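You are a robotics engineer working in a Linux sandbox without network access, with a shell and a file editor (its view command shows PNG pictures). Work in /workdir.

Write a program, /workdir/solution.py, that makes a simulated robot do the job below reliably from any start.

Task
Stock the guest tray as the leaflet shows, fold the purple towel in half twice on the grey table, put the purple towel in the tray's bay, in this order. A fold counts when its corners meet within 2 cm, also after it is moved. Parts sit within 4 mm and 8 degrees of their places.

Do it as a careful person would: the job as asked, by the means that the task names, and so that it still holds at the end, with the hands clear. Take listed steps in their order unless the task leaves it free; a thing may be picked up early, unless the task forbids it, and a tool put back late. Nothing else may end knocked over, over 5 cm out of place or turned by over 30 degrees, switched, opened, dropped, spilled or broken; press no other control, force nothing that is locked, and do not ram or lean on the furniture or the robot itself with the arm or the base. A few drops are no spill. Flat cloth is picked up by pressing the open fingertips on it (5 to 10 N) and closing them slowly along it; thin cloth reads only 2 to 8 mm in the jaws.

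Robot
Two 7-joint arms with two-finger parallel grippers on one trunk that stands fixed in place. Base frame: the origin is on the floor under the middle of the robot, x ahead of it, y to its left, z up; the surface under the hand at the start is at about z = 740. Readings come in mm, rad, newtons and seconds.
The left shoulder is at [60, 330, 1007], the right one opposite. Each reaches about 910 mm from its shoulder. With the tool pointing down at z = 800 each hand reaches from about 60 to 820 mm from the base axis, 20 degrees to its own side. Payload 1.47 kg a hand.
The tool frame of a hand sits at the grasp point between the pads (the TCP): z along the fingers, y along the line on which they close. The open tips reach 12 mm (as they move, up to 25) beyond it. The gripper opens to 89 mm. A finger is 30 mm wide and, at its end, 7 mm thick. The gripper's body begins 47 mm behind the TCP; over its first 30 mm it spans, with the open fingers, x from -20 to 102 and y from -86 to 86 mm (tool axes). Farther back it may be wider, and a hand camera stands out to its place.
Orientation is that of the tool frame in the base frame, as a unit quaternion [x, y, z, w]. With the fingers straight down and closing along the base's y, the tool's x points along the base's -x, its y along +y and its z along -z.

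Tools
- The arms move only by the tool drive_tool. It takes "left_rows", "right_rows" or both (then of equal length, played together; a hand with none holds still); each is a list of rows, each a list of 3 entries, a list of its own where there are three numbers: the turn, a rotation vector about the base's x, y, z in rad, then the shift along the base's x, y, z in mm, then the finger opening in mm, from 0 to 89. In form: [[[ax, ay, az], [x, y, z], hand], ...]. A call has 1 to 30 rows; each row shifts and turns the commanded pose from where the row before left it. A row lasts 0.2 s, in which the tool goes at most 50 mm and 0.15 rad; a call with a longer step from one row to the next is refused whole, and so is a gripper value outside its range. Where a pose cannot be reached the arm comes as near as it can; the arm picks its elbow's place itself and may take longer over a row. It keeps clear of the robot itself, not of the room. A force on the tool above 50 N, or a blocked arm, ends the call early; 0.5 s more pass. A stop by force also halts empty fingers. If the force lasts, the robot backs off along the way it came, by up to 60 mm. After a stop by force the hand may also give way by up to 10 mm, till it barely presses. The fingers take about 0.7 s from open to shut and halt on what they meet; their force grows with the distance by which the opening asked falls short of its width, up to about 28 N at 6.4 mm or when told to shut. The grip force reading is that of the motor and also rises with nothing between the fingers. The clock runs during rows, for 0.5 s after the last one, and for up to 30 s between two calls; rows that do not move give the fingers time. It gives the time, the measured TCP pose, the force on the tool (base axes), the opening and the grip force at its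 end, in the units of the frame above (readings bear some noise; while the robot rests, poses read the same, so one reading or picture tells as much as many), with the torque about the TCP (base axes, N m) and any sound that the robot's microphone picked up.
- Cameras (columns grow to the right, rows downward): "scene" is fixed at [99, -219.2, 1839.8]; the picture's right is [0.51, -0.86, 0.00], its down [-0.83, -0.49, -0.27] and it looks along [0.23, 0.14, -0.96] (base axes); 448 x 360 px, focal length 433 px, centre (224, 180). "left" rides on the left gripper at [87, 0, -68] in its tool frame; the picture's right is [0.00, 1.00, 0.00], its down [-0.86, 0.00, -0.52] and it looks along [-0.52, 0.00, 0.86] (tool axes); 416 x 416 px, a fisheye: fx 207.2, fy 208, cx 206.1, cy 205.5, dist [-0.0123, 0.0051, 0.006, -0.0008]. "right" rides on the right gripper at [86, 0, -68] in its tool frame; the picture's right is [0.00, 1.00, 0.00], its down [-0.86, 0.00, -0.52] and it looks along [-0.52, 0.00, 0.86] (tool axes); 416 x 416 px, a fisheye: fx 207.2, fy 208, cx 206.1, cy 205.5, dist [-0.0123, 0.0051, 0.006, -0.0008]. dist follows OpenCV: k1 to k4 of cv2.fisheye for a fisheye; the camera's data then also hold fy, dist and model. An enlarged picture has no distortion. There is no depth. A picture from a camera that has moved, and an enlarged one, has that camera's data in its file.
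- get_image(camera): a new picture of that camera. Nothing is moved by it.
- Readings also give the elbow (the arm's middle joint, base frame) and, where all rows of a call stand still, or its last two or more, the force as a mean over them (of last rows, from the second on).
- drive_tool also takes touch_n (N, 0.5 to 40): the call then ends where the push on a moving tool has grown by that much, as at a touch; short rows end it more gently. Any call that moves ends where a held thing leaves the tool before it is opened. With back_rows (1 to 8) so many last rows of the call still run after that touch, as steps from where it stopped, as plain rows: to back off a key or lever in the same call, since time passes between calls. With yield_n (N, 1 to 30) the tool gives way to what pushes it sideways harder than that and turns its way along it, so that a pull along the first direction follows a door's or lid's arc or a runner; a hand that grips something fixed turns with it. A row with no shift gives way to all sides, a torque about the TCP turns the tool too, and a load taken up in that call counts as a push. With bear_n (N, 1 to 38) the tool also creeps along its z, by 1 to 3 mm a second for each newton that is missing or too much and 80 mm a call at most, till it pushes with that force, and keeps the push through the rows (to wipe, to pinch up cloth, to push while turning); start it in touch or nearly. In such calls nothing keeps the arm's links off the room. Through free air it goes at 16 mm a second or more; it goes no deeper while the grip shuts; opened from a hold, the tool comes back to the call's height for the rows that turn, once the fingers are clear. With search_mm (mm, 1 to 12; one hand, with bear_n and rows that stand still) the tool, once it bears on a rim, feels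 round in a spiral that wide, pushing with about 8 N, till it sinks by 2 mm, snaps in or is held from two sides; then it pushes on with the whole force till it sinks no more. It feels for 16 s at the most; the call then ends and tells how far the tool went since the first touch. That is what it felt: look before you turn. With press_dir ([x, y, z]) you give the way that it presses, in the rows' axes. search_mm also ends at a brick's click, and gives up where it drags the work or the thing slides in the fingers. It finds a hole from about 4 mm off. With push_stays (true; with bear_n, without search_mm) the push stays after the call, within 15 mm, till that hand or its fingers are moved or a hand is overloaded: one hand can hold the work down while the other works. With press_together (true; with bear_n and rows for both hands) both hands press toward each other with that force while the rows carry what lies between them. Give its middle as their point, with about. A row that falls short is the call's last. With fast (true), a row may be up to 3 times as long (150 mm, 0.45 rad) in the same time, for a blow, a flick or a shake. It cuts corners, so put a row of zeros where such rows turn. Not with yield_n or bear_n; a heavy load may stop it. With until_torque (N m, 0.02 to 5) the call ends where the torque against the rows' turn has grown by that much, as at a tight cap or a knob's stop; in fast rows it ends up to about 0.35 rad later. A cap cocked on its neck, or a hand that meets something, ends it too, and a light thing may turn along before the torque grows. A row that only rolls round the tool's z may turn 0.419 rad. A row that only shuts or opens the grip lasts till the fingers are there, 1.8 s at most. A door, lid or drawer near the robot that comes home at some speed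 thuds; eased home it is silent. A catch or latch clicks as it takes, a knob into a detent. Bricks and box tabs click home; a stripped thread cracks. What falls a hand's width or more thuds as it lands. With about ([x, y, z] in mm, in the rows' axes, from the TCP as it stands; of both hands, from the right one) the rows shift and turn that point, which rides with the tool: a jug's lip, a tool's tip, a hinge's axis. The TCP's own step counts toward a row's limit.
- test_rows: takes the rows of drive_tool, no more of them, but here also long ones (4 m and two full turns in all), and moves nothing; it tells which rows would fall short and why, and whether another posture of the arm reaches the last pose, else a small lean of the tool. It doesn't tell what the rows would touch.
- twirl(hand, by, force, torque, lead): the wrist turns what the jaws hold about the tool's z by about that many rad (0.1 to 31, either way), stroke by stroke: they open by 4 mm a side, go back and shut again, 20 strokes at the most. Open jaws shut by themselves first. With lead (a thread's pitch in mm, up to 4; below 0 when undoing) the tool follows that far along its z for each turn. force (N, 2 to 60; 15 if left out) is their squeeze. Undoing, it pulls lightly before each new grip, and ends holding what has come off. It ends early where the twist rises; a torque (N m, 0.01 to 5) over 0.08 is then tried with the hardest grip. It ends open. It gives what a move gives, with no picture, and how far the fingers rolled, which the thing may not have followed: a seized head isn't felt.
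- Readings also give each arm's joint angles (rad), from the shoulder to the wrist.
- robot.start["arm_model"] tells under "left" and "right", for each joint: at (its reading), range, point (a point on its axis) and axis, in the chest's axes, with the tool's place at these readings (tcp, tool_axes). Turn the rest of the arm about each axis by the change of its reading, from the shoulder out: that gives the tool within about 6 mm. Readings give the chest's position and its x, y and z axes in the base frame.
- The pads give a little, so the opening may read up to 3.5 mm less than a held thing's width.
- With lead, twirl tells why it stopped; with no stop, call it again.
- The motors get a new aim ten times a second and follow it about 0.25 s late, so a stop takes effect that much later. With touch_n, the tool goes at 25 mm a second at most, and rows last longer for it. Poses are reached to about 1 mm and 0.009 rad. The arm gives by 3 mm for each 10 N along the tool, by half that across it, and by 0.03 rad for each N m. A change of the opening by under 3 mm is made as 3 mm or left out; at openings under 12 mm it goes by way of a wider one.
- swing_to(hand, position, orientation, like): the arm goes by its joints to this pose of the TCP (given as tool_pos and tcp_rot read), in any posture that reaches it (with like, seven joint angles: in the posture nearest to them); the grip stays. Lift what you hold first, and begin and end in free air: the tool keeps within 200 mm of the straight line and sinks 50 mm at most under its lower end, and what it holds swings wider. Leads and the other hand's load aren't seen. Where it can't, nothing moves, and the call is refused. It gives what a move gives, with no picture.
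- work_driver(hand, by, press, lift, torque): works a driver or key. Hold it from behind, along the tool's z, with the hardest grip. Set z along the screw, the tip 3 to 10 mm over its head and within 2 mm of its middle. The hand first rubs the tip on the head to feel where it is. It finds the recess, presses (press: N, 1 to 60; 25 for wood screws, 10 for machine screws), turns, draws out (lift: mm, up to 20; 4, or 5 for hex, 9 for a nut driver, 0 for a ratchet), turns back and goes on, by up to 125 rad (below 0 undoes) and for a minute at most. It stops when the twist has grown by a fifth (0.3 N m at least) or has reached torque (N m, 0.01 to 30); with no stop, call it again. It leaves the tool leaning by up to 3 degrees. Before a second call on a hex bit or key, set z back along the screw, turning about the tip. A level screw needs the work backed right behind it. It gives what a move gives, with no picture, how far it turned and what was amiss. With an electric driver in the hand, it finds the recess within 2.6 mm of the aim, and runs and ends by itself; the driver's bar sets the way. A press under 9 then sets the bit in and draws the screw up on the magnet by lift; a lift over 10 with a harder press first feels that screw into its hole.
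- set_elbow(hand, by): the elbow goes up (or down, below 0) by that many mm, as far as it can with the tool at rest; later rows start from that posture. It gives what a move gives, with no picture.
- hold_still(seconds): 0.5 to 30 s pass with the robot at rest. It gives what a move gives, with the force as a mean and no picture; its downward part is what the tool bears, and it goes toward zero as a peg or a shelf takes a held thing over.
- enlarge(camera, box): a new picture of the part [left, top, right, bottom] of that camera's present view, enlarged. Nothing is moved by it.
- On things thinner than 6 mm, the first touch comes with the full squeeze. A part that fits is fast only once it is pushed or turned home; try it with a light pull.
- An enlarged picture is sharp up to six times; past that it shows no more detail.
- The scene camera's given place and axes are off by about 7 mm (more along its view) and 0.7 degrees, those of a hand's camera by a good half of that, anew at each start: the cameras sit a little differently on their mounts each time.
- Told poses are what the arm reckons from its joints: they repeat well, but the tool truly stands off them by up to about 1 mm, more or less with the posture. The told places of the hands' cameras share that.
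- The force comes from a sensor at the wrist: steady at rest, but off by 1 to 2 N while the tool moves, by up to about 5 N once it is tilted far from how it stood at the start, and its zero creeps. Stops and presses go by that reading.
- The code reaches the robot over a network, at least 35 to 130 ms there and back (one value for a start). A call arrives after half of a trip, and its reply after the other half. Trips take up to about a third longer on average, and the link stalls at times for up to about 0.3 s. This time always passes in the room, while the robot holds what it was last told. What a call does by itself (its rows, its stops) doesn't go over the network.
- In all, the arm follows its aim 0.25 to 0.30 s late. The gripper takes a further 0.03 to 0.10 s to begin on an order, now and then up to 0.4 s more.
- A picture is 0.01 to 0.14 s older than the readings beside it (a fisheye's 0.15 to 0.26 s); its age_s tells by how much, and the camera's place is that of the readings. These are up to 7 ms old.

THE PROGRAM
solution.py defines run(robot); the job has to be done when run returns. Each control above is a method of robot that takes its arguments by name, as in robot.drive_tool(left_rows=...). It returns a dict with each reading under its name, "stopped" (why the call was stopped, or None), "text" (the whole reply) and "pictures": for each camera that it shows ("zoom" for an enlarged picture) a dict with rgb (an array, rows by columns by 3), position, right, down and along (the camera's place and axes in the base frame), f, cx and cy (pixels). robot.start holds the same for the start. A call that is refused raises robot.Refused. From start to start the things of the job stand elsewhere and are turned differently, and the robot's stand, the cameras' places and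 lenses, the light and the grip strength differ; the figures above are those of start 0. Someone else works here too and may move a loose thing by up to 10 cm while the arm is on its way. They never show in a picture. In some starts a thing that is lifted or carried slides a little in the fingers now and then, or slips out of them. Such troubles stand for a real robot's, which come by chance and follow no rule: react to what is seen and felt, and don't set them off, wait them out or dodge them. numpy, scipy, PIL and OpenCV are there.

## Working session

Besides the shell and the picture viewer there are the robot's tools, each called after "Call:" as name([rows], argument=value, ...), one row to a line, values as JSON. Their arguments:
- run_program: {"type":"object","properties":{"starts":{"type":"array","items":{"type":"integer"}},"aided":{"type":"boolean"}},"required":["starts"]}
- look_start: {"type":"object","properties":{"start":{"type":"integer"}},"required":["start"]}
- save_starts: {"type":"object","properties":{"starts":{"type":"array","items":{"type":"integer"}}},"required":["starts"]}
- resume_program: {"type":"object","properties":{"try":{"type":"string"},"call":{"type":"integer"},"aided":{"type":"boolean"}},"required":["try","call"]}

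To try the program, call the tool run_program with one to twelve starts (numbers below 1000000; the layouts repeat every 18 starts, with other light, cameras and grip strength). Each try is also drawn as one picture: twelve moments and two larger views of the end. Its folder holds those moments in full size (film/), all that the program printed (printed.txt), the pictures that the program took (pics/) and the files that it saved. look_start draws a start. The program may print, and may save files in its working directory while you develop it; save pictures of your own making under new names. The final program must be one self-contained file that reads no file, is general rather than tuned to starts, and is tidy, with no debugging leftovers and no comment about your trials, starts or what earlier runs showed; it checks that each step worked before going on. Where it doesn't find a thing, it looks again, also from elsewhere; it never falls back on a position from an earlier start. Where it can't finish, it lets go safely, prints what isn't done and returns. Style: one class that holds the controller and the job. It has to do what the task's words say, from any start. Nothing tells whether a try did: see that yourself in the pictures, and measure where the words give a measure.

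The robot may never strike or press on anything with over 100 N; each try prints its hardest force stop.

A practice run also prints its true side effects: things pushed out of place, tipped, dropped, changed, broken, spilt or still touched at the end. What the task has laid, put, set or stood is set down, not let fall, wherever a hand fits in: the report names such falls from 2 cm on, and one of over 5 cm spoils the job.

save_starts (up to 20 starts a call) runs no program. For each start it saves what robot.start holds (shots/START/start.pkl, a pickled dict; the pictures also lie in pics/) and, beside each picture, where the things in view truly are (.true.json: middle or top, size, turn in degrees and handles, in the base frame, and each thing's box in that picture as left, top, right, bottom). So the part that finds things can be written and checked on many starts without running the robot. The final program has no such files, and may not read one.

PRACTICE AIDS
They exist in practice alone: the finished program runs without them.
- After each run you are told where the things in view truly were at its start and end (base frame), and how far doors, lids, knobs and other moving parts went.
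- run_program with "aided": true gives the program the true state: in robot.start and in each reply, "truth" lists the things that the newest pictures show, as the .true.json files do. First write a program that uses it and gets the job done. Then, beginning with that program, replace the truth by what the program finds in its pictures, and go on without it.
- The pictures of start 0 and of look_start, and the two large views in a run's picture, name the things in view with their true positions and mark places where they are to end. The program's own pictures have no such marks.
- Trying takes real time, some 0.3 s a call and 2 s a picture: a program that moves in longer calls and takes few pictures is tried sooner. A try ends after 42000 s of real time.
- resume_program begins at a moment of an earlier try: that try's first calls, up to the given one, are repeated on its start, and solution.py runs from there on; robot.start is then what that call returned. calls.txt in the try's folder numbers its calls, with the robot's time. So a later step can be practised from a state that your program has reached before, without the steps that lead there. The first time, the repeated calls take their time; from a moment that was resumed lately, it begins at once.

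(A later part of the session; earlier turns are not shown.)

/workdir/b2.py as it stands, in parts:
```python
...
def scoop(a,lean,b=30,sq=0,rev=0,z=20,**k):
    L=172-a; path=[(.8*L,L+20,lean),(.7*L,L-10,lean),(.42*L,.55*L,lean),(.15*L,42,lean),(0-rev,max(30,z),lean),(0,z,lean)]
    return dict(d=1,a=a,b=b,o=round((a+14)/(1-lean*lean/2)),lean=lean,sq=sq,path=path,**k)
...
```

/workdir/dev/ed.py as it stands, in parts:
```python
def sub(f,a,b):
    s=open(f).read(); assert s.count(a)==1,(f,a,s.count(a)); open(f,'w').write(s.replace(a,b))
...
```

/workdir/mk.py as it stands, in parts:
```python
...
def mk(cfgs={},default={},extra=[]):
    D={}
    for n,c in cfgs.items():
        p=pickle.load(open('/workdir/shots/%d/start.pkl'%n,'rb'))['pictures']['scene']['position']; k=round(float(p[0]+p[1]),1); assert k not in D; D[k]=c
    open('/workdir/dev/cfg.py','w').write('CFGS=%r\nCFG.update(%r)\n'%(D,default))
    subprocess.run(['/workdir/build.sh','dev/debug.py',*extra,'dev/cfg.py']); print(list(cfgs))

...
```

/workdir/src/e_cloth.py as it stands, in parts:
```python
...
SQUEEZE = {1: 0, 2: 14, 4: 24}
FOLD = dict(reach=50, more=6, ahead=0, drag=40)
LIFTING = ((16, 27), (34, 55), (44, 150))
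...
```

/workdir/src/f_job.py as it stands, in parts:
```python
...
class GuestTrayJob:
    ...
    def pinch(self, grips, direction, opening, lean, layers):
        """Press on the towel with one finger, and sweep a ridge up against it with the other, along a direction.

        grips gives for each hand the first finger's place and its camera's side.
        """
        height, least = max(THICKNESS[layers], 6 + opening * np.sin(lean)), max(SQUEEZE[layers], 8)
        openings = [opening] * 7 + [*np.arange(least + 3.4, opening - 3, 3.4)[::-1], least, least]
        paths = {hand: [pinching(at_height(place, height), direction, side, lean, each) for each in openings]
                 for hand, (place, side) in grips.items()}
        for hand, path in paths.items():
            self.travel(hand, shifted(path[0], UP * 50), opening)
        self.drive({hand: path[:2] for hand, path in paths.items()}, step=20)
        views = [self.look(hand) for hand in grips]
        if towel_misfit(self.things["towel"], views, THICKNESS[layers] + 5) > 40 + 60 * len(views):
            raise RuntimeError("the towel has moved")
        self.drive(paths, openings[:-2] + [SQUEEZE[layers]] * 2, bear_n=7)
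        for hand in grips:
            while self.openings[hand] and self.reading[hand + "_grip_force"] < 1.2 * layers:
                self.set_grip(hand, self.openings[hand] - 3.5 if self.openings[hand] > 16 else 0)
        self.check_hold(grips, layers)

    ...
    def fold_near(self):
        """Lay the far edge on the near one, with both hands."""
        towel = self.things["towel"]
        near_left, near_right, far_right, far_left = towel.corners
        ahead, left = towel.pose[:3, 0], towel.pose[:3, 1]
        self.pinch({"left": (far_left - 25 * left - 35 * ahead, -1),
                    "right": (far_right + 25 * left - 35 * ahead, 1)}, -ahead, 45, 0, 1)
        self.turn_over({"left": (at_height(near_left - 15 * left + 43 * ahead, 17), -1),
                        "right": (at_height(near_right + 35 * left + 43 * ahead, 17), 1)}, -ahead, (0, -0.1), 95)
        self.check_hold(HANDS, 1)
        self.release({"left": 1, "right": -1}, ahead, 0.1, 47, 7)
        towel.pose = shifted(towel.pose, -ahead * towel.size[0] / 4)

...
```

```bash
cd /workdir && cat b2.py && cat dev/xb.py && cat dev/xc.py && cat sb.py
```

```text
from mk import mk
def scoop(a,lean,b=30,sq=0,rev=0,z=20,**k):
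    L=172-a; path=[(.8*L,L+20,lean),(.7*L,L-10,lean),(.42*L,.55*L,lean),(.15*L,42,lean),(0-rev,max(30,z),lean),(0,z,lean)]
    return dict(d=1,a=a,b=b,o=round((a+14)/(1-lean*lean/2)),lean=lean,sq=sq,path=path,**k)
def far(b,sq):
    return dict(d=-1,a=112,b=b,o=76,lean=.3,sq=sq,last=10,path=[(-145,135,.3),(-105,112,.3),(-66,80,.3),(-33,46,.3),(-10,24,.2),(0,18,.15)])
def omega(a,o):
    return dict(d=-1,a=a,b=28,o=o,lean=0,sq=0,last=25,spread=6,drag=40,path=[(50,120,0),(45,85,0),(15,55,0),(-18,36,0),(0,18,0)])
V={'a 55/.3':scoop(55,.3),'b 55/.3 rev':scoop(55,.3,rev=20),'c 42/.3':scoop(42,.3),'d 42/.45':scoop(42,.45),'e 32/.45':scoop(32,.45,b=25),'f 55/.45':scoop(55,.45),
   'g 42/.45 b45':scoop(42,.45,b=45),'h 42/.3 z32':scoop(42,.3,z=32),'i far 30/0':far(30,0),'j far 22/14':far(22,14),'k om 22/70':omega(22,70),'l om 32/88':omega(32,88)}
S=[0,3,8,10,11,1,2,12,13,14,17,35]
mk({s:dict(towel=1,watch=1,tag=k,c=V[k],fold=dict(ahead=-3)) for s,k in zip(S,V)},extra=['dev/xb.py','dev/xc.py'])
def bpeek(s,tag):
    h='right'; s.look(h); T=s.robot.truth['purple towel']; tr=s.things['tray'].pose@frame(BAY,turn(UP*np.pi/2)); c=inward(tr,T['own_corners'])[[0,3,2,1]]
    if c[0,1]*0+(c[:,0].mean()-inward(tr,T['centre'])[0])>0 and not hasattr(s,'flip'): s.flip=True
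    s.flip=getattr(s,'flip',False)
    if s.flip: tr=tr@frame(rotation=turn(UP*np.pi)); c=inward(tr,T['own_corners'])[[0,3,2,1]]
    t=inward(tr,backed(s.pose(h),-fingertip(s.width(h)))[:3,3]); sp=np.linalg.norm((c[:,None]-c[None])[...,:2],axis=2).max()
    log('    PEEK %-7s w%4.1f F%5.1f tips %4d%4d%4d |'%(tag,s.width(h),s.reading[h+'_ft_force'][2],*t),' |'.join('%4d%4d%4d'%tuple(x.round()) for x in c),'| mid',inward(tr,T['centre']).round(),'top %d S%.0f'%(T['top_z']-747,sp))
Debug.bpeek=bpeek

def steps(s):
    if s.load is None or True:
        d=s.drive
        def lay(h,path):
            for i in range(0,len(path),s.every): d({h:path[i:i+s.every]},step=15); s.bpeek('lay')
            def dr(paths,*a,**k):
                r=d(paths,*a,**k); s.bpeek('rel'); return r
            s.drive=dr
        s.lay=lay
Debug.steps=steps
Debug.every=1
def draw(s,h,place,direction,by):
    start=min((pinching(at_height(place,17),direction,side,0) for side in(-1,1)),key=lambda p:strain(h,p)); end=shifted(start,direction*by)
    s.travel(h,shifted(start,UP*50),0); s.drive({h:[start,start,end,end,shifted(end,UP*50)]},step=10)
def carry_towel(s):
    h='right'; C=CFG['c']; T=s.things['towel']; s.use(h); d=C['d']; lean=C['lean']
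    if d>0:
        draw(s,h,outward(T.pose,[T.size[0]/2-25,0,0]),T.pose[:3,0],330-T.corners[0,0]); s.look_at_towel(); s.use(h); T=s.things['towel']
    ahead,left=T.pose[:3,0],T.pose[:3,1]; s.peek('before')
    c=inward(T.pose,s.robot.truth['purple towel']['own_corners']); place=outward(T.pose,[c[:,0].mean()+C['a'],c[:,1].max()-C['b'],0])
    def lay(side,way):
        tr=s.things['tray'].pose; A=tr[:3,1]*way; last=outward(tr,BAY)+A*(C['a']-86+C.get('last',0))+np.cross(UP,A)*(65-C['b'])
        return [pinching(last+A*da+UP*z,A*d,side,l,14) for da,z,l in C['path']]
    O=[t for t in s.others('towel') if t.name!='tray']
    side,way=min(product((-1,1),repeat=2),key=lambda o:strain(h,lay(*o)[0])+strain(h,lay(*o)[-1])+crowding(lay(*o)[-1],60,O)+strain(h,pinching(at_height(place,30),ahead*d,o[0],lean)))
    log('   side,way',side,way); SQUEEZE[4]=C['sq']
    s.pinch({h:(place,side)},ahead*d,C['o'],lean,4); s.load=SimpleNamespace(name='bundle',hand=h,hold=frame(UP*100))
    toward=1 if C['a']<86 else -1
    s.drive({h:[shifted(s.pose(h),ahead*toward*out+UP*up) for out,up in LIFTING]},step=20)
    path=lay(side,way); s.travel(h,raised(path[0],s.load)); s.bpeek('hang')
    s.drive({h:path},step=15); s.bpeek('down'); s.load=None; A=s.things['tray'].pose[:3,1]*way
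    if 'spread' in C:
        tip=s.fingertip_place(h,A*d); w=s.width(h); OP=[s.openings[h]]*4+[*np.arange(C['o'],w+3,-3.4)[::-1]]
        s.drive({h:[pinching(tip,A*d,side,0,max(o,w)) for o in OP]},OP,bear_n=C['spread'],awaited='left the tool'); s.bpeek('spread')
        tip=s.fingertip_place(h,A*d)
        s.drive({h:[pinching(at_height(tip,7+14)+A*d*e,A*d,side,-.3,C['o']) for e in(0,C['drag'],C['drag'])]},C['o'],step=8); s.bpeek('drag')
        s.drive({h:[shifted(s.pose(h),UP*90)]},step=25)
    else: s.release({h:side},A*d,C.get('back',.15),C.get('open',55),C.get('floor',13),C.get('comb',0))
    s.bpeek('free')
Debug.carry_towel=carry_towel; Debug.final=lambda s:None
import sys,re,glob,numpy as np
for d in sorted(glob.glob('/workdir/runs/%s_start*'%sys.argv[1]),key=lambda d:eval(open(d+'/out.txt').readline()[4:]).get('tag','')):
    L=open(d+'/out.txt').read().split('\n'); c=eval(L[0][4:]); out='%3s %s'%(d.split('start')[1],c.get('tag',''))
    i=[k for k,l in enumerate(L) if l.startswith('carry_towel')]
    for l in L[i[0] if i else 0:]:
        if 'PEEK' in l and l.split()[1] in sys.argv[2].split(','):
            n=np.array(re.findall(r'-?\d+',l.split('tips')[1]),int); P=n[3:15].reshape(4,3); R=P-P[0]; sp=np.linalg.norm((P[:,None]-P[None])[...,:2],axis=2).max()
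            k=l.split()[1]; out+=' | %s %s'%(k[:2],' '.join('%d,%d'%tuple(x[:2]) for x in R[1:]))
            out+=' w%s z%s'%(re.search(r' w *(\d+)',l[14:]).group(1),','.join(str(z-n[2]) for z in P[:,2])) if k in('pinched','hang','down') else ' t%d S%.0f'%(n[18],sp)
            if k=='free': out+=' mid %d,%d c0 %d,%d'%(*n[15:17],*P[0,:2])
    print(out+''.join(' !!'+l.strip()[22:80] for l in L if 'TROUBLE' in l))
```

```bash
cd /workdir && cat dev/debug.py && python3 sb.py 053 before,hang,down,free; ls runs | tail -30
```

```text
# ---- dev only
import pickle, time, traceback, builtins
def log(*a):
    with open('out.txt','a') as f: builtins.print(*a,file=f)
np.set_printoptions(precision=1,suppress=True,linewidth=200)
NAMES={'dish':'white soap dish','rack':'bamboo soap rack','soap':'orange guest soap','mug':'blue tooth mug','green':'green guest bottle','pink':'pink guest bottle','yellow':'yellow guest bottle','tray':'bamboo guest tray','board':'toiletries board','towel':'purple towel','leaflet':'guest tray leaflet'}
def fk(m,q):
    P=np.array(m['point'],float); A=np.array(m['axis'],float)
    for i in range(7):
        r=turn(A[i]*(q[i]-m['at'][i])); P[i+1:]=(P[i+1:]-P[i])@r.T+P[i]; A[i+1:]=A[i+1:]@r.T
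    return P,A
class Spy:
    elbow=wrist=0
    def __init__(s,robot): s.r=robot; s.start=robot.start; s.Refused=robot.Refused; s.calls=0; s.truth={}; s.pics=0
    def __getattr__(s,k):
        def call(**a):
            s.calls+=1; r=getattr(s.r,k)(**a); s.last=r
            if k in('get_image','enlarge'):
                T=r.get('truth') or []; T=T['things'] if isinstance(T,dict) else T
                s.truth={t['name']:t for t in T} if k=='get_image' and a['camera']=='scene' else {**s.truth,**{t['name']:t for t in T}}
            if 'left_joint angles' in r and 'arm_model' in s.start:
                P,A=fk(s.start['arm_model']['left'],r['left_joint angles']); e=max((P[3]+150*A[3])[1],0); w=(P[5]+120*A[5])[1]
                s.elbow=max(s.elbow,e); s.wrist=max(s.wrist,w)
            if r.get('stopped'): log('      stop:',r['stopped'][:70])
            if k=='test_rows' and 'every row' not in r['text']: log('      test:',r['text'][:150])
            if 'sound' in r and r['sound']: log('      sound:',r['sound'])
            return r
        return call
class Debug(GuestTrayJob):
    depth=0
    def look(s,hand,*a,**k):
        v=super().look(hand,*a,**k); r=s.robot
        pickle.dump(dict(n=r.pics,hand=hand,picture=next(iter(r.last['pictures'].values())),tool=v.tool,width=s.width(hand),correction=v.camera.correction.copy(),grey=v.camera.grey,
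                         things={n:t.pose for n,t in s.things.items()},truth=dict(r.truth),clock=s.reading['clock']),open('views.pkl','ab'))
        r.pics+=1; return v
    def note(s,t):
        super().note(t); s.tell(t)
    def tell(s,t):
        T=s.robot.truth.get(NAMES.get(t.name)); e=''
        if T and t.name=='towel': e='size %s '%t.size+('err %s'%(t.corners-T['own_corners'])[:,:2].round().astype(int).tolist() if t.size[0]>260 else 'c0 err %s '%(t.corners[0]-T['own_corners'][0])[:2]+s.stack())
        elif T and t.name=='leaflet': e='err %s'%(t.pose[:2,3]-T['centre'][:2]+[96.5,0])
        elif T: e='err %s tilt %.0f/%s yaw %.1f'%((t.pose[:3,3]-T['centre'])[:3 if t.name in PARTS else 2],np.degrees(np.arccos(min(1,t.pose[2,2]))),T['tilt'],(np.degrees(heading(t.pose[:3,0]))-T['yaw']+90)%180-90 if t.name not in ROUND else 0)
        log('    pic%d %s %s yaw %.0f r%.2f'%(s.robot.pics-1,t.name,t.pose[:3,3],np.degrees(heading(t.pose[:3,0])),t.rating),e)
        pickle.dump(dict(n=s.robot.pics-1,name=t.name,pose=t.pose),open('notes.pkl','ab'))
    def stack(s):
        T=s.robot.truth.get('purple towel')
        if not T: return ''
        c=np.array(T['own_corners']); m=np.array(T['centre']); g=m-c.mean(0); sp=np.linalg.norm((c[:,None]-c[None])[...,:2],axis=2).max()
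        an=heading(g)+np.arctan2(61,86) if sp<100 else heading(c[0]-c[1])-np.pi/2; L=(c-c[0])@turn(UP*an)
        if sp>100: return 'HALF left %s right %s top %d'%((L[3]-L[0]).round(),(L[2]-L[1]).round(),T['top_z']-740)
        out=' '.join('%3d,%3d,%2d'%(*L[i,:2],c[i,2]-740) for i in(0,3,2,1))+' top %d SPREAD %.0f at %s %.0fdeg'%(T['top_z']-740,sp,c[0,:2],np.degrees(an))
        tr=s.things['tray'].pose
        if abs(inward(tr,m)[:2]).max()<140: out+=' BAY mid %s c0 %s turn %.0f'%(inward(tr,m).round(),inward(tr,c[0]).round(),np.degrees(wrap(an-heading(tr[:3,0])-np.pi/2)))
        return out
    def check_hold(s,hands,n):
        log('    hold',[(s.width(h),s.reading[h+'_grip_force'],round(s.pose(h)[2,3])) for h in hands]); super().check_hold(hands,n)
    def peek(s,tag,h='right'):
        if not CFG.get('watch'): return
        s.look(h); T=s.robot.truth['purple towel']; tr=s.things['towel'].pose; t=inward(tr,backed(s.pose(h),-25)[:3,3]); c=inward(tr,T['own_corners'])[[0,3,2,1]]
        log('    PEEK %-7s w%4.1f tips %4d%4d%4d |'%(tag,s.width(h),*t),' |'.join('%4d%4d%4d'%tuple(x.round()) for x in c),'| mid',inward(tr,T['centre']).round(),'top %d'%(T['top_z']-740))
    def pinch(s,grips,*a):
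        super().pinch(grips,*a)
        if a[-1]>1: s.peek('pinched'); log('    force',s.reading['right_grip_force'])
    def final(s):
        s.travel('right',s.station(*np.clip(s.things['tray'].pose[:2,3],(340,-520),(480,0)),0,935),89); s.look('right'); log('FINAL',s.stack())
    def settle(s,h,*a):
        s.look(h); log('FOLDED',s.stack()); super().settle(h,*a)
    def quick(s):
        T=s.robot.start['truth']; T={t['name']:t for t in (T['things'] if isinstance(T,dict) else T)}
        s.swing("right", pointing_down((400, -380, 1000), 0)); s.swing("left", pointing_down((400, 290, 1000), -np.pi / 2)); s.note(find_walls([s.look("left")]))
        views=s.survey(); T.update(s.robot.truth)
        for h in HANDS: calibrate_on_fingers(views[h])
        for n in('tray','board'): s.things[n]=make_thing(n,frame([*T[NAMES[n]]['centre'][:2],TABLE],turn(UP*np.radians(T[NAMES[n]]['yaw']))))
        s.things['leaflet']=make_thing('leaflet',frame(np.r_[T[NAMES['leaflet']]['centre'][:2],TABLE]-[96.5,0,0])); s.brink=T['grey table']['top'][0]-415
        fit([s.things['tray']],views['right'],[],(3,2,1.5,1),LEVEL_DOUBT,camera=s.cameras['right'])
        s.note(find_towel(views['left']+views['right'],6)); s.fold_towel(); s.carry_towel(); s.final()
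    def stock_tray(s):
        if not CFG.get('towel'): super().stock_tray()
    def lower(s,goal,entry,direct):
        if direct and CFG.get('offset') and s.load.name in('dish',*ROUND) and s.load.name not in CFG: CFG[s.load.name]=1; goal=shifted(goal,goal[:3,1]*CFG['offset'])
        return super().lower(goal,entry,direct)
    def feel(s,h):
        p=s.pose(h); super().feel(h); log('    FEEL',(s.pose(h)-p)[:3,3],s.reading['stopped'],s.reading['text'][:300].replace('\n',' '))
    def measure_tray(s,h,*a):
        if s.load and s.load.name=='bundle': s.peek('hang')
        super().measure_tray(h,*a)
    def inspect(s):
        if CFG.get('towel'): s.seated=set(PARTS); return s.look_around('right',s.things['tray'].pose[:3,3])
        v=super().inspect()
        for n in('soap',*ROUND):
            t=refit_expected(n,s.seat(n),v,s.others(n),[np.eye(4)]); log('    inspect',n,'r%.2f'%t.rating,misfit(n,t.pose,s.seat(n))*[1,1,57.3])
        return v
    def prepare(s):
        super().prepare()
        for n in('tray','board'): s.tell(s.things[n])
        for h in HANDS: log('   cam',h,s.cameras[h].correction[:3,3],1e3*Rotation.from_matrix(s.cameras[h].correction[:3,:3]).as_rotvec())
    def plan(s,*a):
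        p=super().plan(*a)
        if p: log('   plan',p.name,p.hand,'direct' if p.direct else p.goal[:3,3],'cost %.1f w%.0f/%.0f'%(p.cost,p.width,p.slack),'lean/swivel',np.array([[np.linalg.norm(posture(p.hand,q)[0]),posture(p.hand,q)[1]] for q in(p.take,p.put)]).ravel())
        return p
    def set_grip(s,h,o):
        super().set_grip(h,o); log('    grip %.0f -> %.1f %.0fN'%(o,s.width(h),s.reading[h+'_grip_force']),s.pose(h)[:3,3],'F',s.reading[h+'_ft_force'])
    def measure_load(s,*a):
        old=s.load.hold; super().measure_load(*a)
        log('    hold change',(s.load.hold-old)[:3,3],np.degrees(turn_between(old,s.load.hold)))
    def drive(s,paths,*a,**k):
        r=super().drive(paths,*a,**k)
        if 'touch_n' in k or k.get('step')==10:
            for h,p in paths.items(): log('    ','touch' if 'touch_n' in k else 'servo',r,(s.pose(h)-p[-1])[:3,3],1e3*turn_between(p[-1],s.pose(h)),'F',s.reading[h+'_ft_force'])
        return r
    def check(s,h,n):
        super().check(h,n); log('    misfit',misfit(n,s.things[n].pose,s.seat(n))*[1,1,57.3],n in s.seated)
def traced(name):
    f=getattr(Debug,name)
    def g(s,*a,**k):
        log('%s%s %s [t%.0f c%d cpu%.0f]'%(' '*s.depth,name,' '.join(str(x) for x in a if isinstance(x,(str,bool,int))),s.reading['clock'],s.robot.calls,time.process_time())); s.depth+=1
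        try: return f(s,*a,**k)
        except Exception as e:
            if not hasattr(e,'told'): e.told=1; log('  !! TROUBLE',repr(e)[:200])
            raise
        finally: s.depth-=1
    setattr(Debug,name,g)
for name in 'prepare stock pick put search let_go swing feel fold_towel stow_towel arrange_towel inspect fold_near fold_left carry_towel pinch release look_at_towel'.split():
    if hasattr(Debug,name): traced(name)
CFG={}
_tm=towel_misfit
def towel_misfit(*a):
    r=_tm(*a); log('    stretch %.0f'%r); return r
def run(robot):
    if 'state' not in CFG: CFG.update(CFGS.get(round(float(robot.start['pictures']['scene']['position'][0]+robot.start['pictures']['scene']['position'][1]),1),{}))
    CARRY.update(CFG.get('carry',{})); FOLD.update(CFG.get('fold',{})); log('CFG',{k:v for k,v in CFG.items() if k!='state'})
    job=Debug(Spy(robot))
    try:
        if 'state' in CFG:
            import base64; S=pickle.loads(base64.b64decode(CFG['state'])); job.things={n:make_thing(n,p) for n,p in S['things'].items()}; job.brink=S['brink']
            for h in HANDS: job.cameras[h].correction,job.cameras[h].grey=S[h]
            job.seats={n:inverse(S['things']['tray'])@S['things'][n] for n in PARTS if n in S['things']}; job.seated=set(job.seats)
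            for name in CFG['steps']: getattr(job,name)()
        elif CFG.get('towel'): job.quick()
        else: job.work()
    except Exception: log(traceback.format_exc()); builtins.print('CRASH')
    log('END t%.0f calls %d pics %d cpu %.0f'%(job.reading['clock'],job.robot.calls,job.robot.pics,time.process_time()),'left bulges %.0f %.0f'%(job.robot.elbow,job.robot.wrist))
  0 a 55/.3 | be 5,11 1,8 6,-5 t33 S16 | ha -1,13 -6,6 -7,-12 w12 z-3,8,16,47 | do -1,13 -6,5 -7,-12 w12 z-3,8,16,46 | fr 2,8 -2,2 -3,-18 t38 S26 mid 0,4 c0 -79,57
  3 b 55/.3 rev | be 6,11 0,8 7,3 t35 S13 | ha -1,14 -7,9 -6,-6 w12 z-4,6,14,47 | do -2,14 -7,9 -6,-5 w12 z-5,5,13,47 | fr 3,5 4,4 7,-8 t33 S14 mid -14,9 c0 -101,54
  8 c 42/.3 | be 0,8 -5,5 0,-4 t30 S12 | ha -9,10 -7,2 -5,-8 w8 z-5,8,23,36 | do -10,10 -7,2 -5,-8 w8 z-4,7,24,36 | fr -1,10 -17,-5 -15,-16 t38 S30 mid -3,17 c0 -75,62
 10 d 42/.45 | be 0,7 -5,12 2,-1 t32 S15 | ha 63,2 53,3 54,-16 w8 z-154,0,17,32 | do -64,-2 -72,-3 -71,-20 w8 z-14,-3,17,31 | fr -74,-6 -96,-11 -92,-26 t41 S97 mid 10,6 c0 7,64
 11 e 32/.45 | be 1,10 -1,13 8,5 t33 S13 !!r('the towel is not between the fingers')
  1 f 55/.45 | be -1,9 -3,12 5,1 t33 S14 | ha 50,27 72,-12 67,-14 w6 z-159,-163,12,31 | do 36,24 -31,22 -36,21 w6 z-13,-15,13,31 | fr 35,24 -57,27 -59,16 t56 S94 mid 28,-2 c0 -15,34
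  2 g 42/.45 b45 | be -2,11 -4,11 3,2 t31 S12 | ha -11,6 -9,11 7,2 w11 z-17,4,25,39 | do -11,6 -11,10 6,1 w11 z-13,4,26,39 | fr -16,15 -20,17 -14,7 t44 S26 mid -7,1 c0 -67,44
 12 h 42/.3 z32 | be 3,11 5,10 11,4 t32 S12 | ha -5,6 -8,0 -1,-8 w12 z-1,5,34,34 | do -4,7 -8,0 0,-6 w12 z-1,6,35,35 | fr 4,4 4,2 7,-7 t37 S11 mid -8,14 c0 -94,60
 13 i far 30/0 | be 6,13 2,10 9,6 t37 S14 | ha -3,22 -11,17 -19,11 w15 z-141,-122,-124,-107 | do 11,20 7,17 19,9 w15 z-15,-13,-5,10 | fr 10,20 6,18 18,10 t36 S22 mid -1,8 c0 -85,57
 14 j far 22/14 | be 4,12 0,12 4,-3 t36 S16 !!r('the towel has moved')
 17 k om 22/70 | be 2,6 1,10 7,-5 t34 S16 | ha -10,2 -16,3 -13,-8 w15 z-46,-36,-26,-11 | do -34,6 -32,7 -22,-4 w14 z-19,-15,-9,-4 | fr -34,4 -35,7 -32,-4 t34 S36 mid -11,8 c0 -60,57
 35 l om 32/88 | be 2,8 0,10 6,-4 t36 S15 | ha -3,1 -9,4 -16,-14 w17 z-70,-44,-39,-25 | do -21,1 -33,-2 -61,-11 w17 z-19,-19,-19,-9 | fr -10,7 -114,2 -138,-19 t55 S139 mid -2,15 c0 36,67
046_start0
046_start1
046_start10
046_start11
046_start12
046_start13
046_start14
046_start17
046_start2
046_start3
046_start35
046_start8
047_start0
048_start0
049_start0
050_start0
051_start0
052_start0
053_start0
053_start1
053_start10
053_start11
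053_start12
053_start13
053_start14
053_start17
053_start2
053_start3
053_start35
053_start8
```

```bash
cd /workdir && cat src/a_*.py src/b_*.py
```

```text
"""Stock the guest tray, fold the purple towel twice and lay it in the tray's bay.

Lengths are in mm and angles in rad. A pose is a 4x4 matrix. Everything is found with the hand
cameras, by fitting the outlines of simple solid models to the edges in their pictures.
"""
from functools import lru_cache
from itertools import permutations, product
from types import SimpleNamespace

import cv2
import numpy as np
from scipy import fft, ndimage
from scipy.spatial.transform import Rotation

TABLE = 740.0
UP = np.array([0.0, 0.0, 1.0])
HANDS = ("left", "right")


# ---------------------------------------------------------------------------------------- geometry

def unit(vector):
    vector = np.asarray(vector, float)
    return vector / (np.linalg.norm(vector, axis=-1, keepdims=True) + 1e-12)


def wrap(angle):
    return (angle + np.pi) % (2 * np.pi) - np.pi


def heading(vector):
    return np.arctan2(vector[1], vector[0])


def turn(vector):
    return Rotation.from_rotvec(vector).as_matrix()


def turn_between(first, second):
    """The rotation vector, in base axes, that takes one pose's orientation to another's."""
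    return Rotation.from_matrix(second[:3, :3] @ first[:3, :3].T).as_rotvec()


def arc_between(first, second):
    """The shortest rotation vector that takes one direction to another."""
    axis = np.cross(first, second)
    return unit(axis) * np.arctan2(np.linalg.norm(axis), first @ second)


def frame(position=(0, 0, 0), rotation=np.eye(3)):
    pose = np.eye(4)
    pose[:3, :3], pose[:3, 3] = rotation, position
    return pose


def shifted(pose, shift):
    return frame(pose[:3, 3] + shift, pose[:3, :3])


def inverse(pose):
    return frame(-pose[:3, 3] @ pose[:3, :3], pose[:3, :3].T)


def outward(pose, points):
    """Points given in a pose's frame, as seen from outside it."""
    return np.asarray(points) @ pose[:3, :3].T + pose[:3, 3]


def inward(pose, points):
    return (np.asarray(points) - pose[:3, 3]) @ pose[:3, :3]


def block(x, y, z, radius=0):
    """An upright box with rounded corners, from its spans: middle, half sizes and radius."""
    spans = np.array([x, y, z], float)
    return np.r_[spans.mean(1), np.ptp(spans, axis=1) / 2, radius]


def box_corners(half):
    return np.array(list(product((-1, 1), repeat=3))) * half


def distance(blocks, points):
    """Signed distance from points to the nearest of some blocks."""
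    out = np.abs(points[..., None, :] - blocks[:, :3]) - blocks[:, 3:6]
    radius = blocks[:, 6]
    x, y, z = out[..., 0] + radius, out[..., 1] + radius, out[..., 2]
    side = np.hypot(np.maximum(x, 0), np.maximum(y, 0)) + np.minimum(np.maximum(x, y), 0) - radius
    return (np.hypot(np.maximum(side, 0), np.maximum(z, 0)) + np.minimum(np.maximum(side, z), 0)).min(-1)


def rim(length, width, z, radius=0, x=0, y=0):
    """The corners of a level rectangle with rounded corners."""
    angles = np.linspace(0, np.pi / 2, 7 if radius else 1)
    points = []
    for quarter, (sx, sy) in enumerate(((1, 1), (-1, 1), (-1, -1), (1, -1))):
        for angle in angles + quarter * np.pi / 2:
            points.append([x + sx * (length / 2 - radius) + radius * np.cos(angle),
                           y + sy * (width / 2 - radius) + radius * np.sin(angle), z])
    return np.array(points)


def circle(radius, z, x=0, y=0):
    return rim(2 * radius, 2 * radius, z, radius, x, y)


def along(corners, spacing):
    """Evenly spaced points on a closed polygon, and its direction at each."""
    steps = np.roll(corners, -1, 0) - corners
    lengths = np.linalg.norm(steps, axis=1)
    ends = np.cumsum(lengths)
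    places = np.arange(spacing / 2, ends[-1], spacing)
    side = np.searchsorted(ends, places)
    directions = unit(steps[side])
    return corners[side] + directions * (places - ends[side] + lengths[side])[:, None], directions


def surface_points(blocks, spacing):
    points = []
    for solid in blocks:
        for z in np.linspace(-solid[5], solid[5], int(2 * solid[5] / spacing) + 2):
            points.append(along(rim(*2 * solid[3:5], solid[2] + z, solid[6], *solid[:2]), spacing / 2)[0])
    return np.concatenate(points)


def fingertip(opening):
    """How far the fingertips reach beyond the TCP."""
    return float(np.interp(opening, [0, 15, 28, 44, 56, 70, 89], [24.6, 25.2, 25.1, 23.7, 22, 18.8, 12.5]))


def gripper_blocks(opening):
    """The gripper, its camera and the wrist, in the tool frame."""
    tip, gap = fingertip(opening), opening / 2
    blocks = [block((-20, 37), (-52, 52), (-150, -47), 15), block((30, 102), (-26, 26), (-112, -47)),
              block((-53, -30), (-25, 25), (-115, -75)), block((-52, 52), (-52, 52), (-290, -140), 50)]
    for side in (-1, 1):
        for wide, thick, near, far in ((15, 8, 0, 10), (15, 12, 10, 30), (16, 20, 30, 40), (19, 30, 40, 52),
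                                       (19, 41, 52, 85)):
            blocks.append(block((-wide, wide), (side * gap, side * (gap + thick)), (tip - far, tip - near)))
    return np.array(blocks)


# ------------------------------------------------------------------------------------------ models

def make_shape(blocks, hulls=(), lines=(), spacing=3.0, halo=1.5, **more):
    """Blocks give the bulk, hulls the silhouette and lines the edges that show from above."""
    blocks = np.array(blocks)
    return SimpleNamespace(blocks=blocks, hulls=[np.concatenate(hull) for hull in hulls], lines=list(lines),
                           half=(np.abs(blocks[:, :3]) + blocks[:, 3:6]).max(0), spacing=spacing, halo=halo, **more)


def make_thing(name, pose):
    return SimpleNamespace(name=name, shape=SHAPES[name], pose=pose, support=0.0, seen=0, rating=0.0)


BOTTLES = ("yellow", "pink", "green")
FLAT = ("dish", "rack", "soap")
ROUND = (*BOTTLES, "mug")
PARTS = (*FLAT, *ROUND)
GROUNDS = ("board", "towel", "tray")
# Ratings above which a thing is taken to be there, and above which there is no need to look further.
SURE, PLAIN = 0.3, 0.48
RINGS = ((87.5, 101.9), (123.1, 61.8), (51.9, 61.8))
SEATS = {"dish": (87.5, -85.7, 28), "rack": (87.5, -85.7, 26.5), "soap": (87.5, -85.7, 45), "mug": (87.5, -5.4, 48)}
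BAY = (-54.5, 0, 7)
SLATS = (-30, -10, 10, 30)
# Hue, its tolerance (both in degrees) and the least saturation, in Lab colours with the table as grey.
COLOURS = {"yellow": (89, 10, 0.45), "pink": (16, 22, 0.2), "green": (136, 20, 0.25), "mug": (-90, 22, 0.1),
           "soap": (69, 8, 0.39), "board": (70, 12, 0.18), "towel": (-48, 16, 0.22), "cream": (70, 60, 0.032)}
TRAY_BLOCKS = [block((-145, 145), (-125, 125), (0, 7)), block((30, 145), (-125, 125), (0, 24.5)),
               block((-145, -139), (-125, 125), (0, 24.5)), block((-145, 30), (119, 125), (0, 24.5)),
               block((-145, 30), (-125, -119), (0, 24.5))]
DECK_LINES = [circle(26.7, 24.6, 87.5, -5.4), rim(90.5, 60.3, 25, 0, 87.5, -85.7), rim(115, 173, 25, 0, 87.5, 38.3),
              *(circle(radius, 25.25, *ring) for ring in RINGS for radius in (20.7, 15.5))]
SHAPES = {
    "fingers": make_shape(
        [block((0, 1), (0, 1), (-99, -98))], spacing=1.5,
        hulls=[[rim(28.8, 6.5, 11.7, 0, -1.1, 49.05 * side), rim(28.8, 9, -12, 0, -1.1, 50.3 * side)] for side in (-1, 1)]),
    "tray": make_shape(TRAY_BLOCKS, [[rim(290, 250, 1), rim(290, 250, 24.5)]], DECK_LINES, halo=-1),
    "deck": make_shape(TRAY_BLOCKS, lines=DECK_LINES),
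    "board": make_shape([block((-150, 150), (-85, 85), (0, 9))], lines=[rim(300, 170, 9)], spacing=6.0, halo=-1),
    "leaflet": make_shape([block((0.5 * z - 3, 200), (-250, 250), (z, z + 30)) for z in range(0, 270, 30)]),
    "walls": make_shape([block((-900, 900), span, (0, 900)) for span in ((15, 500), (-1950, -1470))]),
    "towel": make_shape([block((-173, 173), (-123, 123), (0, 4))], halo=-9),
    "bundle": make_shape([block((-68, 68), (-50, 50), (-50, 50))]),
    "dish": make_shape(
        [block((-42.5, 42.5), (-28, 28), (-9, -6), 8)]
        + [block((-37, 37), (25.4 * side, 28 * side), (-9, 9)) for side in (-1, 1)]
        + [block((39.9 * side, 42.5 * side), (-23, 23), (-9, 9)) for side in (-1, 1)],
        hulls=[[rim(85, 56, 8.6, 8), rim(84, 55, -8, 8)]], lines=[rim(85, 56, 8.6, 8), rim(79.8, 50.8, 9, 6)]),
    "rack": make_shape(
        [block((x - 5, x + 5), (-22, 22), (0, 4.5)) for x in SLATS]
        + [block((-35, 35), (y - 3, y + 3), (-4.5, 0)) for y in (-15, 15)],
        lines=[rim(9.6, 43.8, 4.5, x=x) for x in SLATS]),
    "soap": make_shape(
        [block((-31, 31), (-20, 20), (-7, 7), 8), block((-25, 25), (-14, 14), (-13, 13), 3)],
        hulls=[[rim(45 + 17 * np.cos(a), 23 + 17 * np.cos(a), side * (5 + 8 * np.sin(a)), 0.1 + 8.5 * np.cos(a))
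                for a in np.linspace(0, np.pi / 2, 5) for side in (-1, 1)]]),
    "mug": make_shape(
        [block((-28.3, 28.3), (-28.3, 28.3), (20, 41), 28.3), block((-25, 25), (-25, 25), (-41, 20), 25)],
        hulls=[[circle(28.6, 41), circle(25, -41)]], lines=[circle(28.6, 41), circle(25.5, 41)]),
    **dict.fromkeys(BOTTLES, make_shape(
        [block((-14, 14), (-14, 14), (-41, 22), 14), block((-10, 10), (-10, 10), (22, 41), 10)],
        hulls=[[circle(13, -41), circle(14, -38), circle(14, 21), circle(10.4, 26)],
               [circle(10.3, 27), circle(10.3, 40.6)]],
        lines=[circle(10.3, 40.6)], spacing=2.0)),
}
```

```bash
cd /workdir && cat src/d_find.py
```

```text
def colour_map(view, name):
    """How much each pixel has the colour of a thing, from 0 to 1."""
    if name not in view.colours:
        hue, tolerance, saturation = COLOURS[name]
        light, a, b = np.moveaxis(view.lab, -1, 0)
        off = np.abs(wrap(np.arctan2(b, a) - np.radians(hue))) / np.radians(tolerance)
        vivid = np.hypot(a, b) / (light + 16) / saturation
        share = np.clip(2.5 - 2 * off, 0, 1) * np.clip(5 * vivid - 4.5, 0, 1) * (light > 4)
        view.colours[name] = share.astype(np.float32)
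    return view.colours[name]


def mosaic(views, name, ground):
    """How much the points of a grid have the colour of a thing, as a mean over views."""
    total, count = 0, 0.2
    for view in views:
        pixels = project(view, ground)
        room = sample(view.room, pixels)
        total, count = total + room * sample(colour_map(view, name), pixels), count + room
    return total / count


def peaks(scores, count, apart):
    """Layer, row and column of the best few separate maxima in a stack of score maps."""
    best, found = scores.max(0), []
    for _ in range(count):
        row, column = np.unravel_index(best.argmax(), best.shape)
        found.append((scores[:, row, column].argmax(), row, column))
        best[max(row - apart, 0):row + apart + 1, max(column - apart, 0):column + apart + 1] = -9
    return found


def spectra(stencils, shape):
    """Fourier transforms that slide centred stencils over a map of some shape."""
    half = stencils.shape[1] // 2
    padded = np.zeros((len(stencils), *(fft.next_fast_len(side + half + 1) for side in shape)), np.complex64)
    padded[:, :2 * half + 1, :2 * half + 1] = stencils
    return fft.fft2(np.roll(padded, (-half, -half), (1, 2))).conj()


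def slide(transforms, field):
    spectrum = fft.fft2(field.astype(np.complex64), transforms.shape[1:])
    return np.array([fft.ifft2(spectrum * each)[:len(field), :field.shape[1]].real for each in transforms])


def outline_scores(points, directions, views, ground, yaws):
    """How well a level outline, at each yaw and place of a grid, meets edges that run its way."""
    cell = ground[0, 1, 0] - ground[0, 0, 0]
    size = int(np.linalg.norm(points[:, :2], axis=1).max() / cell) + 2
    stencils = np.zeros((len(yaws), 2 * size + 1, 2 * size + 1), np.complex64)
    for stencil, spin in zip(stencils, np.exp(1j * yaws)):
        places = (points[:, 0] + 1j * points[:, 1]) * spin / cell + size * (1 + 1j)
        normals = 1j * (directions[:, 0] + 1j * directions[:, 1]) * spin
        np.add.at(stencil, (np.rint(places.imag).astype(int), np.rint(places.real).astype(int)), normals ** 2)
    transforms = spectra(stencils / len(points), ground.shape[:2])
    scores, cover = np.zeros((len(yaws), *ground.shape[:2]), np.float32), 0.7
    for view in views:
        pixels = project(view, ground)
        weight = sample(view.room, pixels) * np.clip(2.2 * unit(eye_pose(view)[:3, 3] - ground)[..., 2] - 0.9, 0, 1)
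        down, across = np.gradient(sample(view.lab, pixels), axis=(0, 1))
        field = ((across + 1j * down) ** 2).sum(2)
        field = ndimage.gaussian_filter(field / (np.abs(field) + 1.2 ** 2) * weight, 0.7)
        for score, match in zip(scores, slide(transforms, field)):
            score += 0.25 * match + 0.75 * cv2.dilate(match, np.ones((5, 5), np.uint8))
        cover = cover + ndimage.uniform_filter(weight, size)
    return scores / cover.astype(np.float32)


def beside(thing, points, margin):
    """Which points lie off the ground that a level thing covers."""
    return (np.abs(inward(thing.pose, points)) > thing.shape.half + margin)[..., :2].any(-1)


def outline_guesses(name, views, zone, others):
    """Level poses within a zone at which a flat thing's outline shows."""
    shape = SHAPES[name]
    points, directions = outline(shape, np.array([0, 0, 5000.0]))
    top = 5 if name == "soap" else points[:, 2].max()
    middle = (points.max(0) + points.min(0)) * [0.5, 0.5, 0] + UP * top
    large = name in ("tray", "board")
    yaws = np.radians(np.arange(0, 360 if name == "tray" else 180, 3 if large else 6))
    ground = ground_grid(*zone, 3 if large else 2, TABLE + top)
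    if not large:
        heights = ground_height(ground.reshape(-1, 3), others).reshape(ground.shape[:2])
        ground[..., 2] += shape.half[2] + np.maximum(heights - TABLE, 7)
    scores = outline_scores(points - middle, directions, views, ground, yaws)
    if name in COLOURS:
        scores *= 0.2 + ndimage.uniform_filter(mosaic(views, name, ground), int(shape.half[1] / 2))
    for thing in others:
        if thing.name == "leaflet":
            scores *= inward(thing.pose, ground)[..., 0] < -12
        elif thing.name == "tray" and large:
            scores *= beside(thing, ground, 10)
    return [frame(ground[row, column], turn(UP * yaws[layer])) @ frame(-middle)
            for layer, row, column in peaks(scores, 3, 10)]


def colour_guesses(name, views, zone):
    """Standing and lying poses within a zone that would fill a round thing with its colour."""
    radius = SHAPES[name].half[0]
    standing = np.mean([mosaic(views, name, ground_grid(*zone, 2, TABLE + z)) for z in (25, 45, 65, 85)], 0)
    ground = ground_grid(*zone, 2, TABLE + 4 + radius)
    flat = mosaic(views, name, ground)
    guesses = [frame([*ground[row, column, :2], TABLE + 48])
               for _, row, column in peaks(cv2.GaussianBlur(standing, (0, 0), radius / 4)[None], 2, 12)
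               if standing[row, column] > 0.25]
    yaws = np.radians(np.arange(0, 180, 7.5))
    stencils = np.array([(np.abs(ground_grid((0, 0), 50, 2, 0) @ turn(UP * yaw)) < [41, radius, 1]).all(2)
                         for yaw in yaws])
    scores = slide(spectra(stencils / stencils.sum((1, 2), keepdims=True), flat.shape), flat)
    for layer, row, column in peaks(scores, 2, 25):
        if scores[layer, row, column] > 0.3:
            guesses += [frame(ground[row, column], turn(UP * yaws[layer]) @ turn([0, way * np.pi / 2, 0]))
                        for way in (-1, 1)]
    return guesses


def colour_share(thing, colour, views, others):
    """The share of a thing's visible outside that has a colour, glare and deep shade left aside."""
    hits = count = 0
    for view in views:
        points, _ = outline(thing.shape, inward(thing.pose, eye_pose(view)[:3, 3]))
        points = outward(thing.pose, points)
        points = points[in_sight(view, points, thing, others)]
        if len(points):
            inside = project(view, 0.75 * points + 0.25 * thing.pose[:3, 3])[None]
            hits += sample(colour_map(view, colour) * view.exposed, inside).sum()
            count += sample(view.exposed, inside).sum()
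    return (hits + 2) / (count + 5)


def rating(thing, views, others):
    """How well a fitted thing agrees with the views; above SURE it is taken to be there."""
    share = colour_share(thing, thing.name, views, others) if thing.name in COLOURS else 1
    if thing.name == "dish":
        share = 1 - colour_share(thing, "board", views, others)
    return thing.support * min(1, share / 0.6)


def refit(name, pose, views, others, reaches=(7, 5, 3, 2, 1.2), **options):
    """A thing fitted to the views from a first guess, with its rating."""
    thing, others = make_thing(name, pose), [other for other in others if other.name != name]
    options.setdefault("doubt", FREE_DOUBT if name in PARTS else LEVEL_DOUBT)
    fit([thing], views, others, reaches, **options)
    thing.rating = rating(thing, views, others)
    return thing


def refit_expected(name, pose, views, others, departures, **options):
    """Like refit, for a part that is expected close to a pose but may have made one of some departures."""
    expected = refit(name, pose, views, others, (3, 2, 1.2, 1), **options)
    departed = best_of(refit(name, departure @ pose, views, others, **options) for departure in departures)
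    return departed if departed.rating > 1.12 * expected.rating else expected


def ground_height(points, things):
    """The height of the table, or of the board, towel or tray on it, under each of some points."""
    heights = np.full(len(points), TABLE)
    for ground in (thing for thing in things if thing.name in GROUNDS):
        for solid in ground.shape.blocks:
            over = (np.abs(inward(ground.pose, points) - solid[:3]) < solid[3:6])[:, :2].all(1)
            heights[over] = np.maximum(heights[over], TABLE + solid[2] + solid[5])
    return heights


def levelled(name, pose, others):
    """The nearest pose in which a part rests level on the ground under its middle."""
    axis, half = pose[:3, 2], SHAPES[name].half
    standing = abs(axis[2]) > 0.7
    rotation = turn(arc_between(axis, UP * np.sign(axis[2]) if standing else unit(axis * [1, 1, 0]))) @ pose[:3, :3]
    height = ground_height(pose[None, :3, 3], others)[0] + (half[2] if standing else half[0] - 3 * (name == "mug"))
    return frame([*pose[:2, 3], height], rotation)


def refit_resting(name, pose, views, others):
    """Like refit, but a part is tried both level and leaning, as it does over the board's edge."""
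    tries = [refit(name, pose, views, others)]
    level = levelled(name, tries[0].pose, others)
    if name in FLAT:
        tries += [refit(name, level @ frame(rotation=turn(lean)), views, others)
                  for lean in ([0.22, 0, 0], [-0.22, 0, 0], [0, 0.22, 0], [0, -0.22, 0])]
    best = best_of(tries)
    resting = refit(name, level, views, others, doubt=LEVEL_DOUBT)
    if resting.rating > 0.88 * best.rating:
        return resting
    points = outward(best.pose, surface_points(best.shape.blocks, 8))
    sunk = (ground_height(points, [other for other in others if other.name != "tray"]) - points[:, 2]).max()
    best.pose = shifted(best.pose, UP * np.clip(sunk - 1, 0, 4))
    return best


def best_of(things):
    return max(things, key=lambda thing: thing.rating)


def find(name, views, zone, others, hints=()):
    """A thing as found within a zone (middle and reach) or at one of some likely poses; see its rating."""
    if name in ROUND:
        guesses = [levelled(name, guess, others) for guess in colour_guesses(name, views, zone)]
    else:
        guesses = outline_guesses(name, views, zone, others)
    found = [refit(name, guess, views, others) for guess in guesses] or [make_thing(name, frame([*zone[0], TABLE]))]
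    best = refit_resting(name, best_of(found).pose, views, others) if name in PARTS else best_of(found)
    return best_of([best, *(refit(name, hint, views, others) for hint in hints)])


def find_seats(tray, views):
    """Where the leaflet puts each part, in the tray's frame; a bottle goes into the ring of its colour."""
    def agreement(rings):
        return sum(mosaic(views, name, outward(tray.pose, circle(18, 25, *ring))[None]).mean()
                   for name, ring in zip(BOTTLES, rings))
    rings = max(permutations(RINGS), key=agreement)
    places = {**SEATS, **{name: (*ring, 48) for name, ring in zip(BOTTLES, rings)}}
    return {name: frame(place) for name, place in places.items()}


def find_leaflet(views, tray):
    """The leaflet, from where its cream and brown paper begins behind the other things."""
    ground, yaws = ground_grid((660, -100), (140, 520), 4, TABLE + 2), np.radians(np.arange(-20, 21, 2.0))
    paper = np.maximum(mosaic(views, "cream", ground), mosaic(views, "board", ground)) * beside(tray, ground, 30)
    x, y, _ = np.moveaxis(np.array([ground_grid((0, 0), 272, 4, 0) @ turn(UP * yaw) for yaw in yaws]), -1, 0)
    stencils = 2.0 * ((x > 2) & (x < 40) & (np.abs(y) < 210)) - ((np.abs(x) < 40) & (np.abs(y) < 250))
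    layer, row, column = peaks(slide(spectra(stencils, paper.shape), paper), 1, 1)[0]
    return make_thing("leaflet", frame([*ground[row, column, :2], TABLE], turn(UP * yaws[layer])))


def find_walls(views):
    """The walls beside the table, from where its grey gives way to cream on the left."""
    ground, surplus = ground_grid((500, 580), (160, 180), 4, TABLE), 0
    for view in views:
        pixels = project(view, ground)
        surplus = surplus + (sample(view.room, pixels) * (sample(colour_map(view, "cream"), pixels) - 0.6)).sum(1)
    return make_thing("walls", frame([500, ground[np.cumsum(surplus).argmin(), 0, 1], TABLE]))


def find_brink(views):
    """The x of the table's near edge, where the dark floor gives way to it."""
    ground = ground_grid((260, -100), (120, 400), 2, TABLE)
    total, count = 0, 0.1
    for view in views:
        pixels = project(view, ground)
        room = sample(view.room, pixels)
        total, count = total + room * sample(view.lab[..., 0], pixels), count + room
    light = np.median(total / count, 0)
    rise = np.diff(light[:-10]).argmax()
    return ground[0, rise + (light[rise:] > 0.9 * light[rise + 8]).argmax(), 0]


def find_towel(views, height, yaw=None):
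    """The towel with its size and corners (near left, near right, far right, far left), or None."""
    ground = ground_grid((450, -100), (300, 600), 2, TABLE + height)
    purple = cv2.morphologyEx((mosaic(views, "towel", ground) > 0.5).astype(np.uint8), cv2.MORPH_OPEN, np.ones((3, 3)))
    joined = cv2.morphologyEx(purple, cv2.MORPH_CLOSE, np.ones((23, 23)))
    borders, _ = cv2.findContours(joined, cv2.RETR_EXTERNAL, cv2.CHAIN_APPROX_NONE)
    border = max(borders, key=cv2.contourArea, default=None)
    if border is None or cv2.contourArea(border) < 800:
        return None
    points = ground[border[:, 0, 1], border[:, 0, 0]]
    yaw = wrap(4 * np.radians(cv2.minAreaRect(border)[2])) / 4 if yaw is None else yaw
    axes = frame(rotation=turn(UP * yaw))
    local, corners = inward(axes, points), []
    for diagonal in np.array([[-1, 1, 0], [-1, -1, 0], [1, -1, 0], [1, 1, 0]]):
        corner = local[(local @ diagonal).argmax()].copy()
        inside = (corner - local) * diagonal
        for axis in (0, 1):
            edge = (inside[:, axis] < 12) & (np.abs(inside[:, 1 - axis] - 32) < 20)
            corner[axis] = local[edge, axis].mean() if edge.any() else corner[axis]
        corners.append(corner - 1.5 * diagonal)
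    corners = outward(axes, corners)
    ahead = corners[2] + corners[3] - corners[0] - corners[1]
    towel = make_thing("towel", frame([*corners.mean(0)[:2], TABLE], turn(UP * heading(ahead))))
    towel.corners, towel.border = corners, points
    towel.size = np.ptp(inward(towel.pose, points), axis=0)[:2] - 4
    towel.rating = 4 * cv2.contourArea(border) / np.prod(towel.size + 4)
    return towel


def towel_misfit(towel, views, height):
    """How long a stretch shows ground just inside the towel's known border, or purple just outside it."""
    diagonals = np.sign(inward(towel.pose, towel.corners))[:, :2] @ towel.pose[:3, :2].T
    inner, outer = (along(towel.corners * [1, 1, 0] + margin * diagonals, 4)[0] + UP * TABLE for margin in (-12, 12))
    stretch = 0
    for view in views:
        bare, purple = view.room * (colour_map(view, "towel") < 0.3), view.room * (colour_map(view, "towel") > 0.7)
        stretch += 4 * sample(bare, project(view, inner + UP * height / 3)[None]).sum()
        stretch += 4 * sample(purple, project(view, outer + [[UP * 0], [UP * height]])).min(0).sum()
    return stretch
```

```bash
cd /workdir && python3 - <<'E'
exec(open('/workdir/dev/ed.py').read())
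sub(F,'near_left - 15 * left + 43 * ahead','near_left - (25 - FOLD["shift"]) * left + 43 * ahead')
sub(F,'near_right + 35 * left + 43 * ahead','near_right + (25 + FOLD["shift"]) * left + 43 * ahead')
sub(E,'FOLD = dict(reach=50, more=6, ahead=0, drag=40)','FOLD = dict(reach=50, more=6, ahead=0, drag=40, shift=10)')
sub(F,'> 40 + 60 * len(views):','> 40 + 60 * len(views) + 100 * (layers == 4):')
E
cat > b3.py <<'E'
from mk import mk
exec(open('b2.py').read().split("V={")[0])
V={'a 62/.3':scoop(62,.3,rev=10,z=28),'b 68/.25':scoop(68,.25,rev=10,z=28),'c 62/.2 b25 z32':scoop(62,.2,b=25,z=32),'d 55/.2':scoop(55,.2,rev=10,z=28)}
S=[0,3,8,10,11,1,2,12,13,14,17,35]; K=list(V)
mk({s:dict(towel=1,watch=1,tag=K[i%4],c=V[K[i%4]],fold=dict(ahead=-3,shift=14,more=8)) for i,s in enumerate(S)},extra=['dev/xb.py','dev/xc.py'])
E
python3 b3.py; cat dev/ed.py; cat vw.sh
```

```text
1794 solution.py
[0, 3, 8, 10, 11, 1, 2, 12, 13, 14, 17, 35]
def sub(f,a,b):
    s=open(f).read(); assert s.count(a)==1,(f,a,s.count(a)); open(f,'w').write(s.replace(a,b))
def between(f,a,b,new):
    s=open(f).read(); i=s.index(a); j=s.index(b,i); open(f,'w').write(s[:i]+new+s[j:])
A,B,C,D,P,E,F=['/workdir/src/'+n+'.py' for n in 'a_geometry b_models c_vision d_find d_plan e_cloth f_job'.split()]
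#!/bin/bash
# vw.sh RUN k,k,k : central crops of the wide views
cd /workdir; python3 - "$@" <<'P'
import sys
exec(open('/workdir/dev/crop.py').read())
D=views('runs/'+sys.argv[1])
show([np.ascontiguousarray(np.clip(D[int(k)]['picture']['rgb'][40:340,58:358,::-1]*1.3,0,255).astype('u1')) for k in sys.argv[2].split(',')],4,1)
P
```

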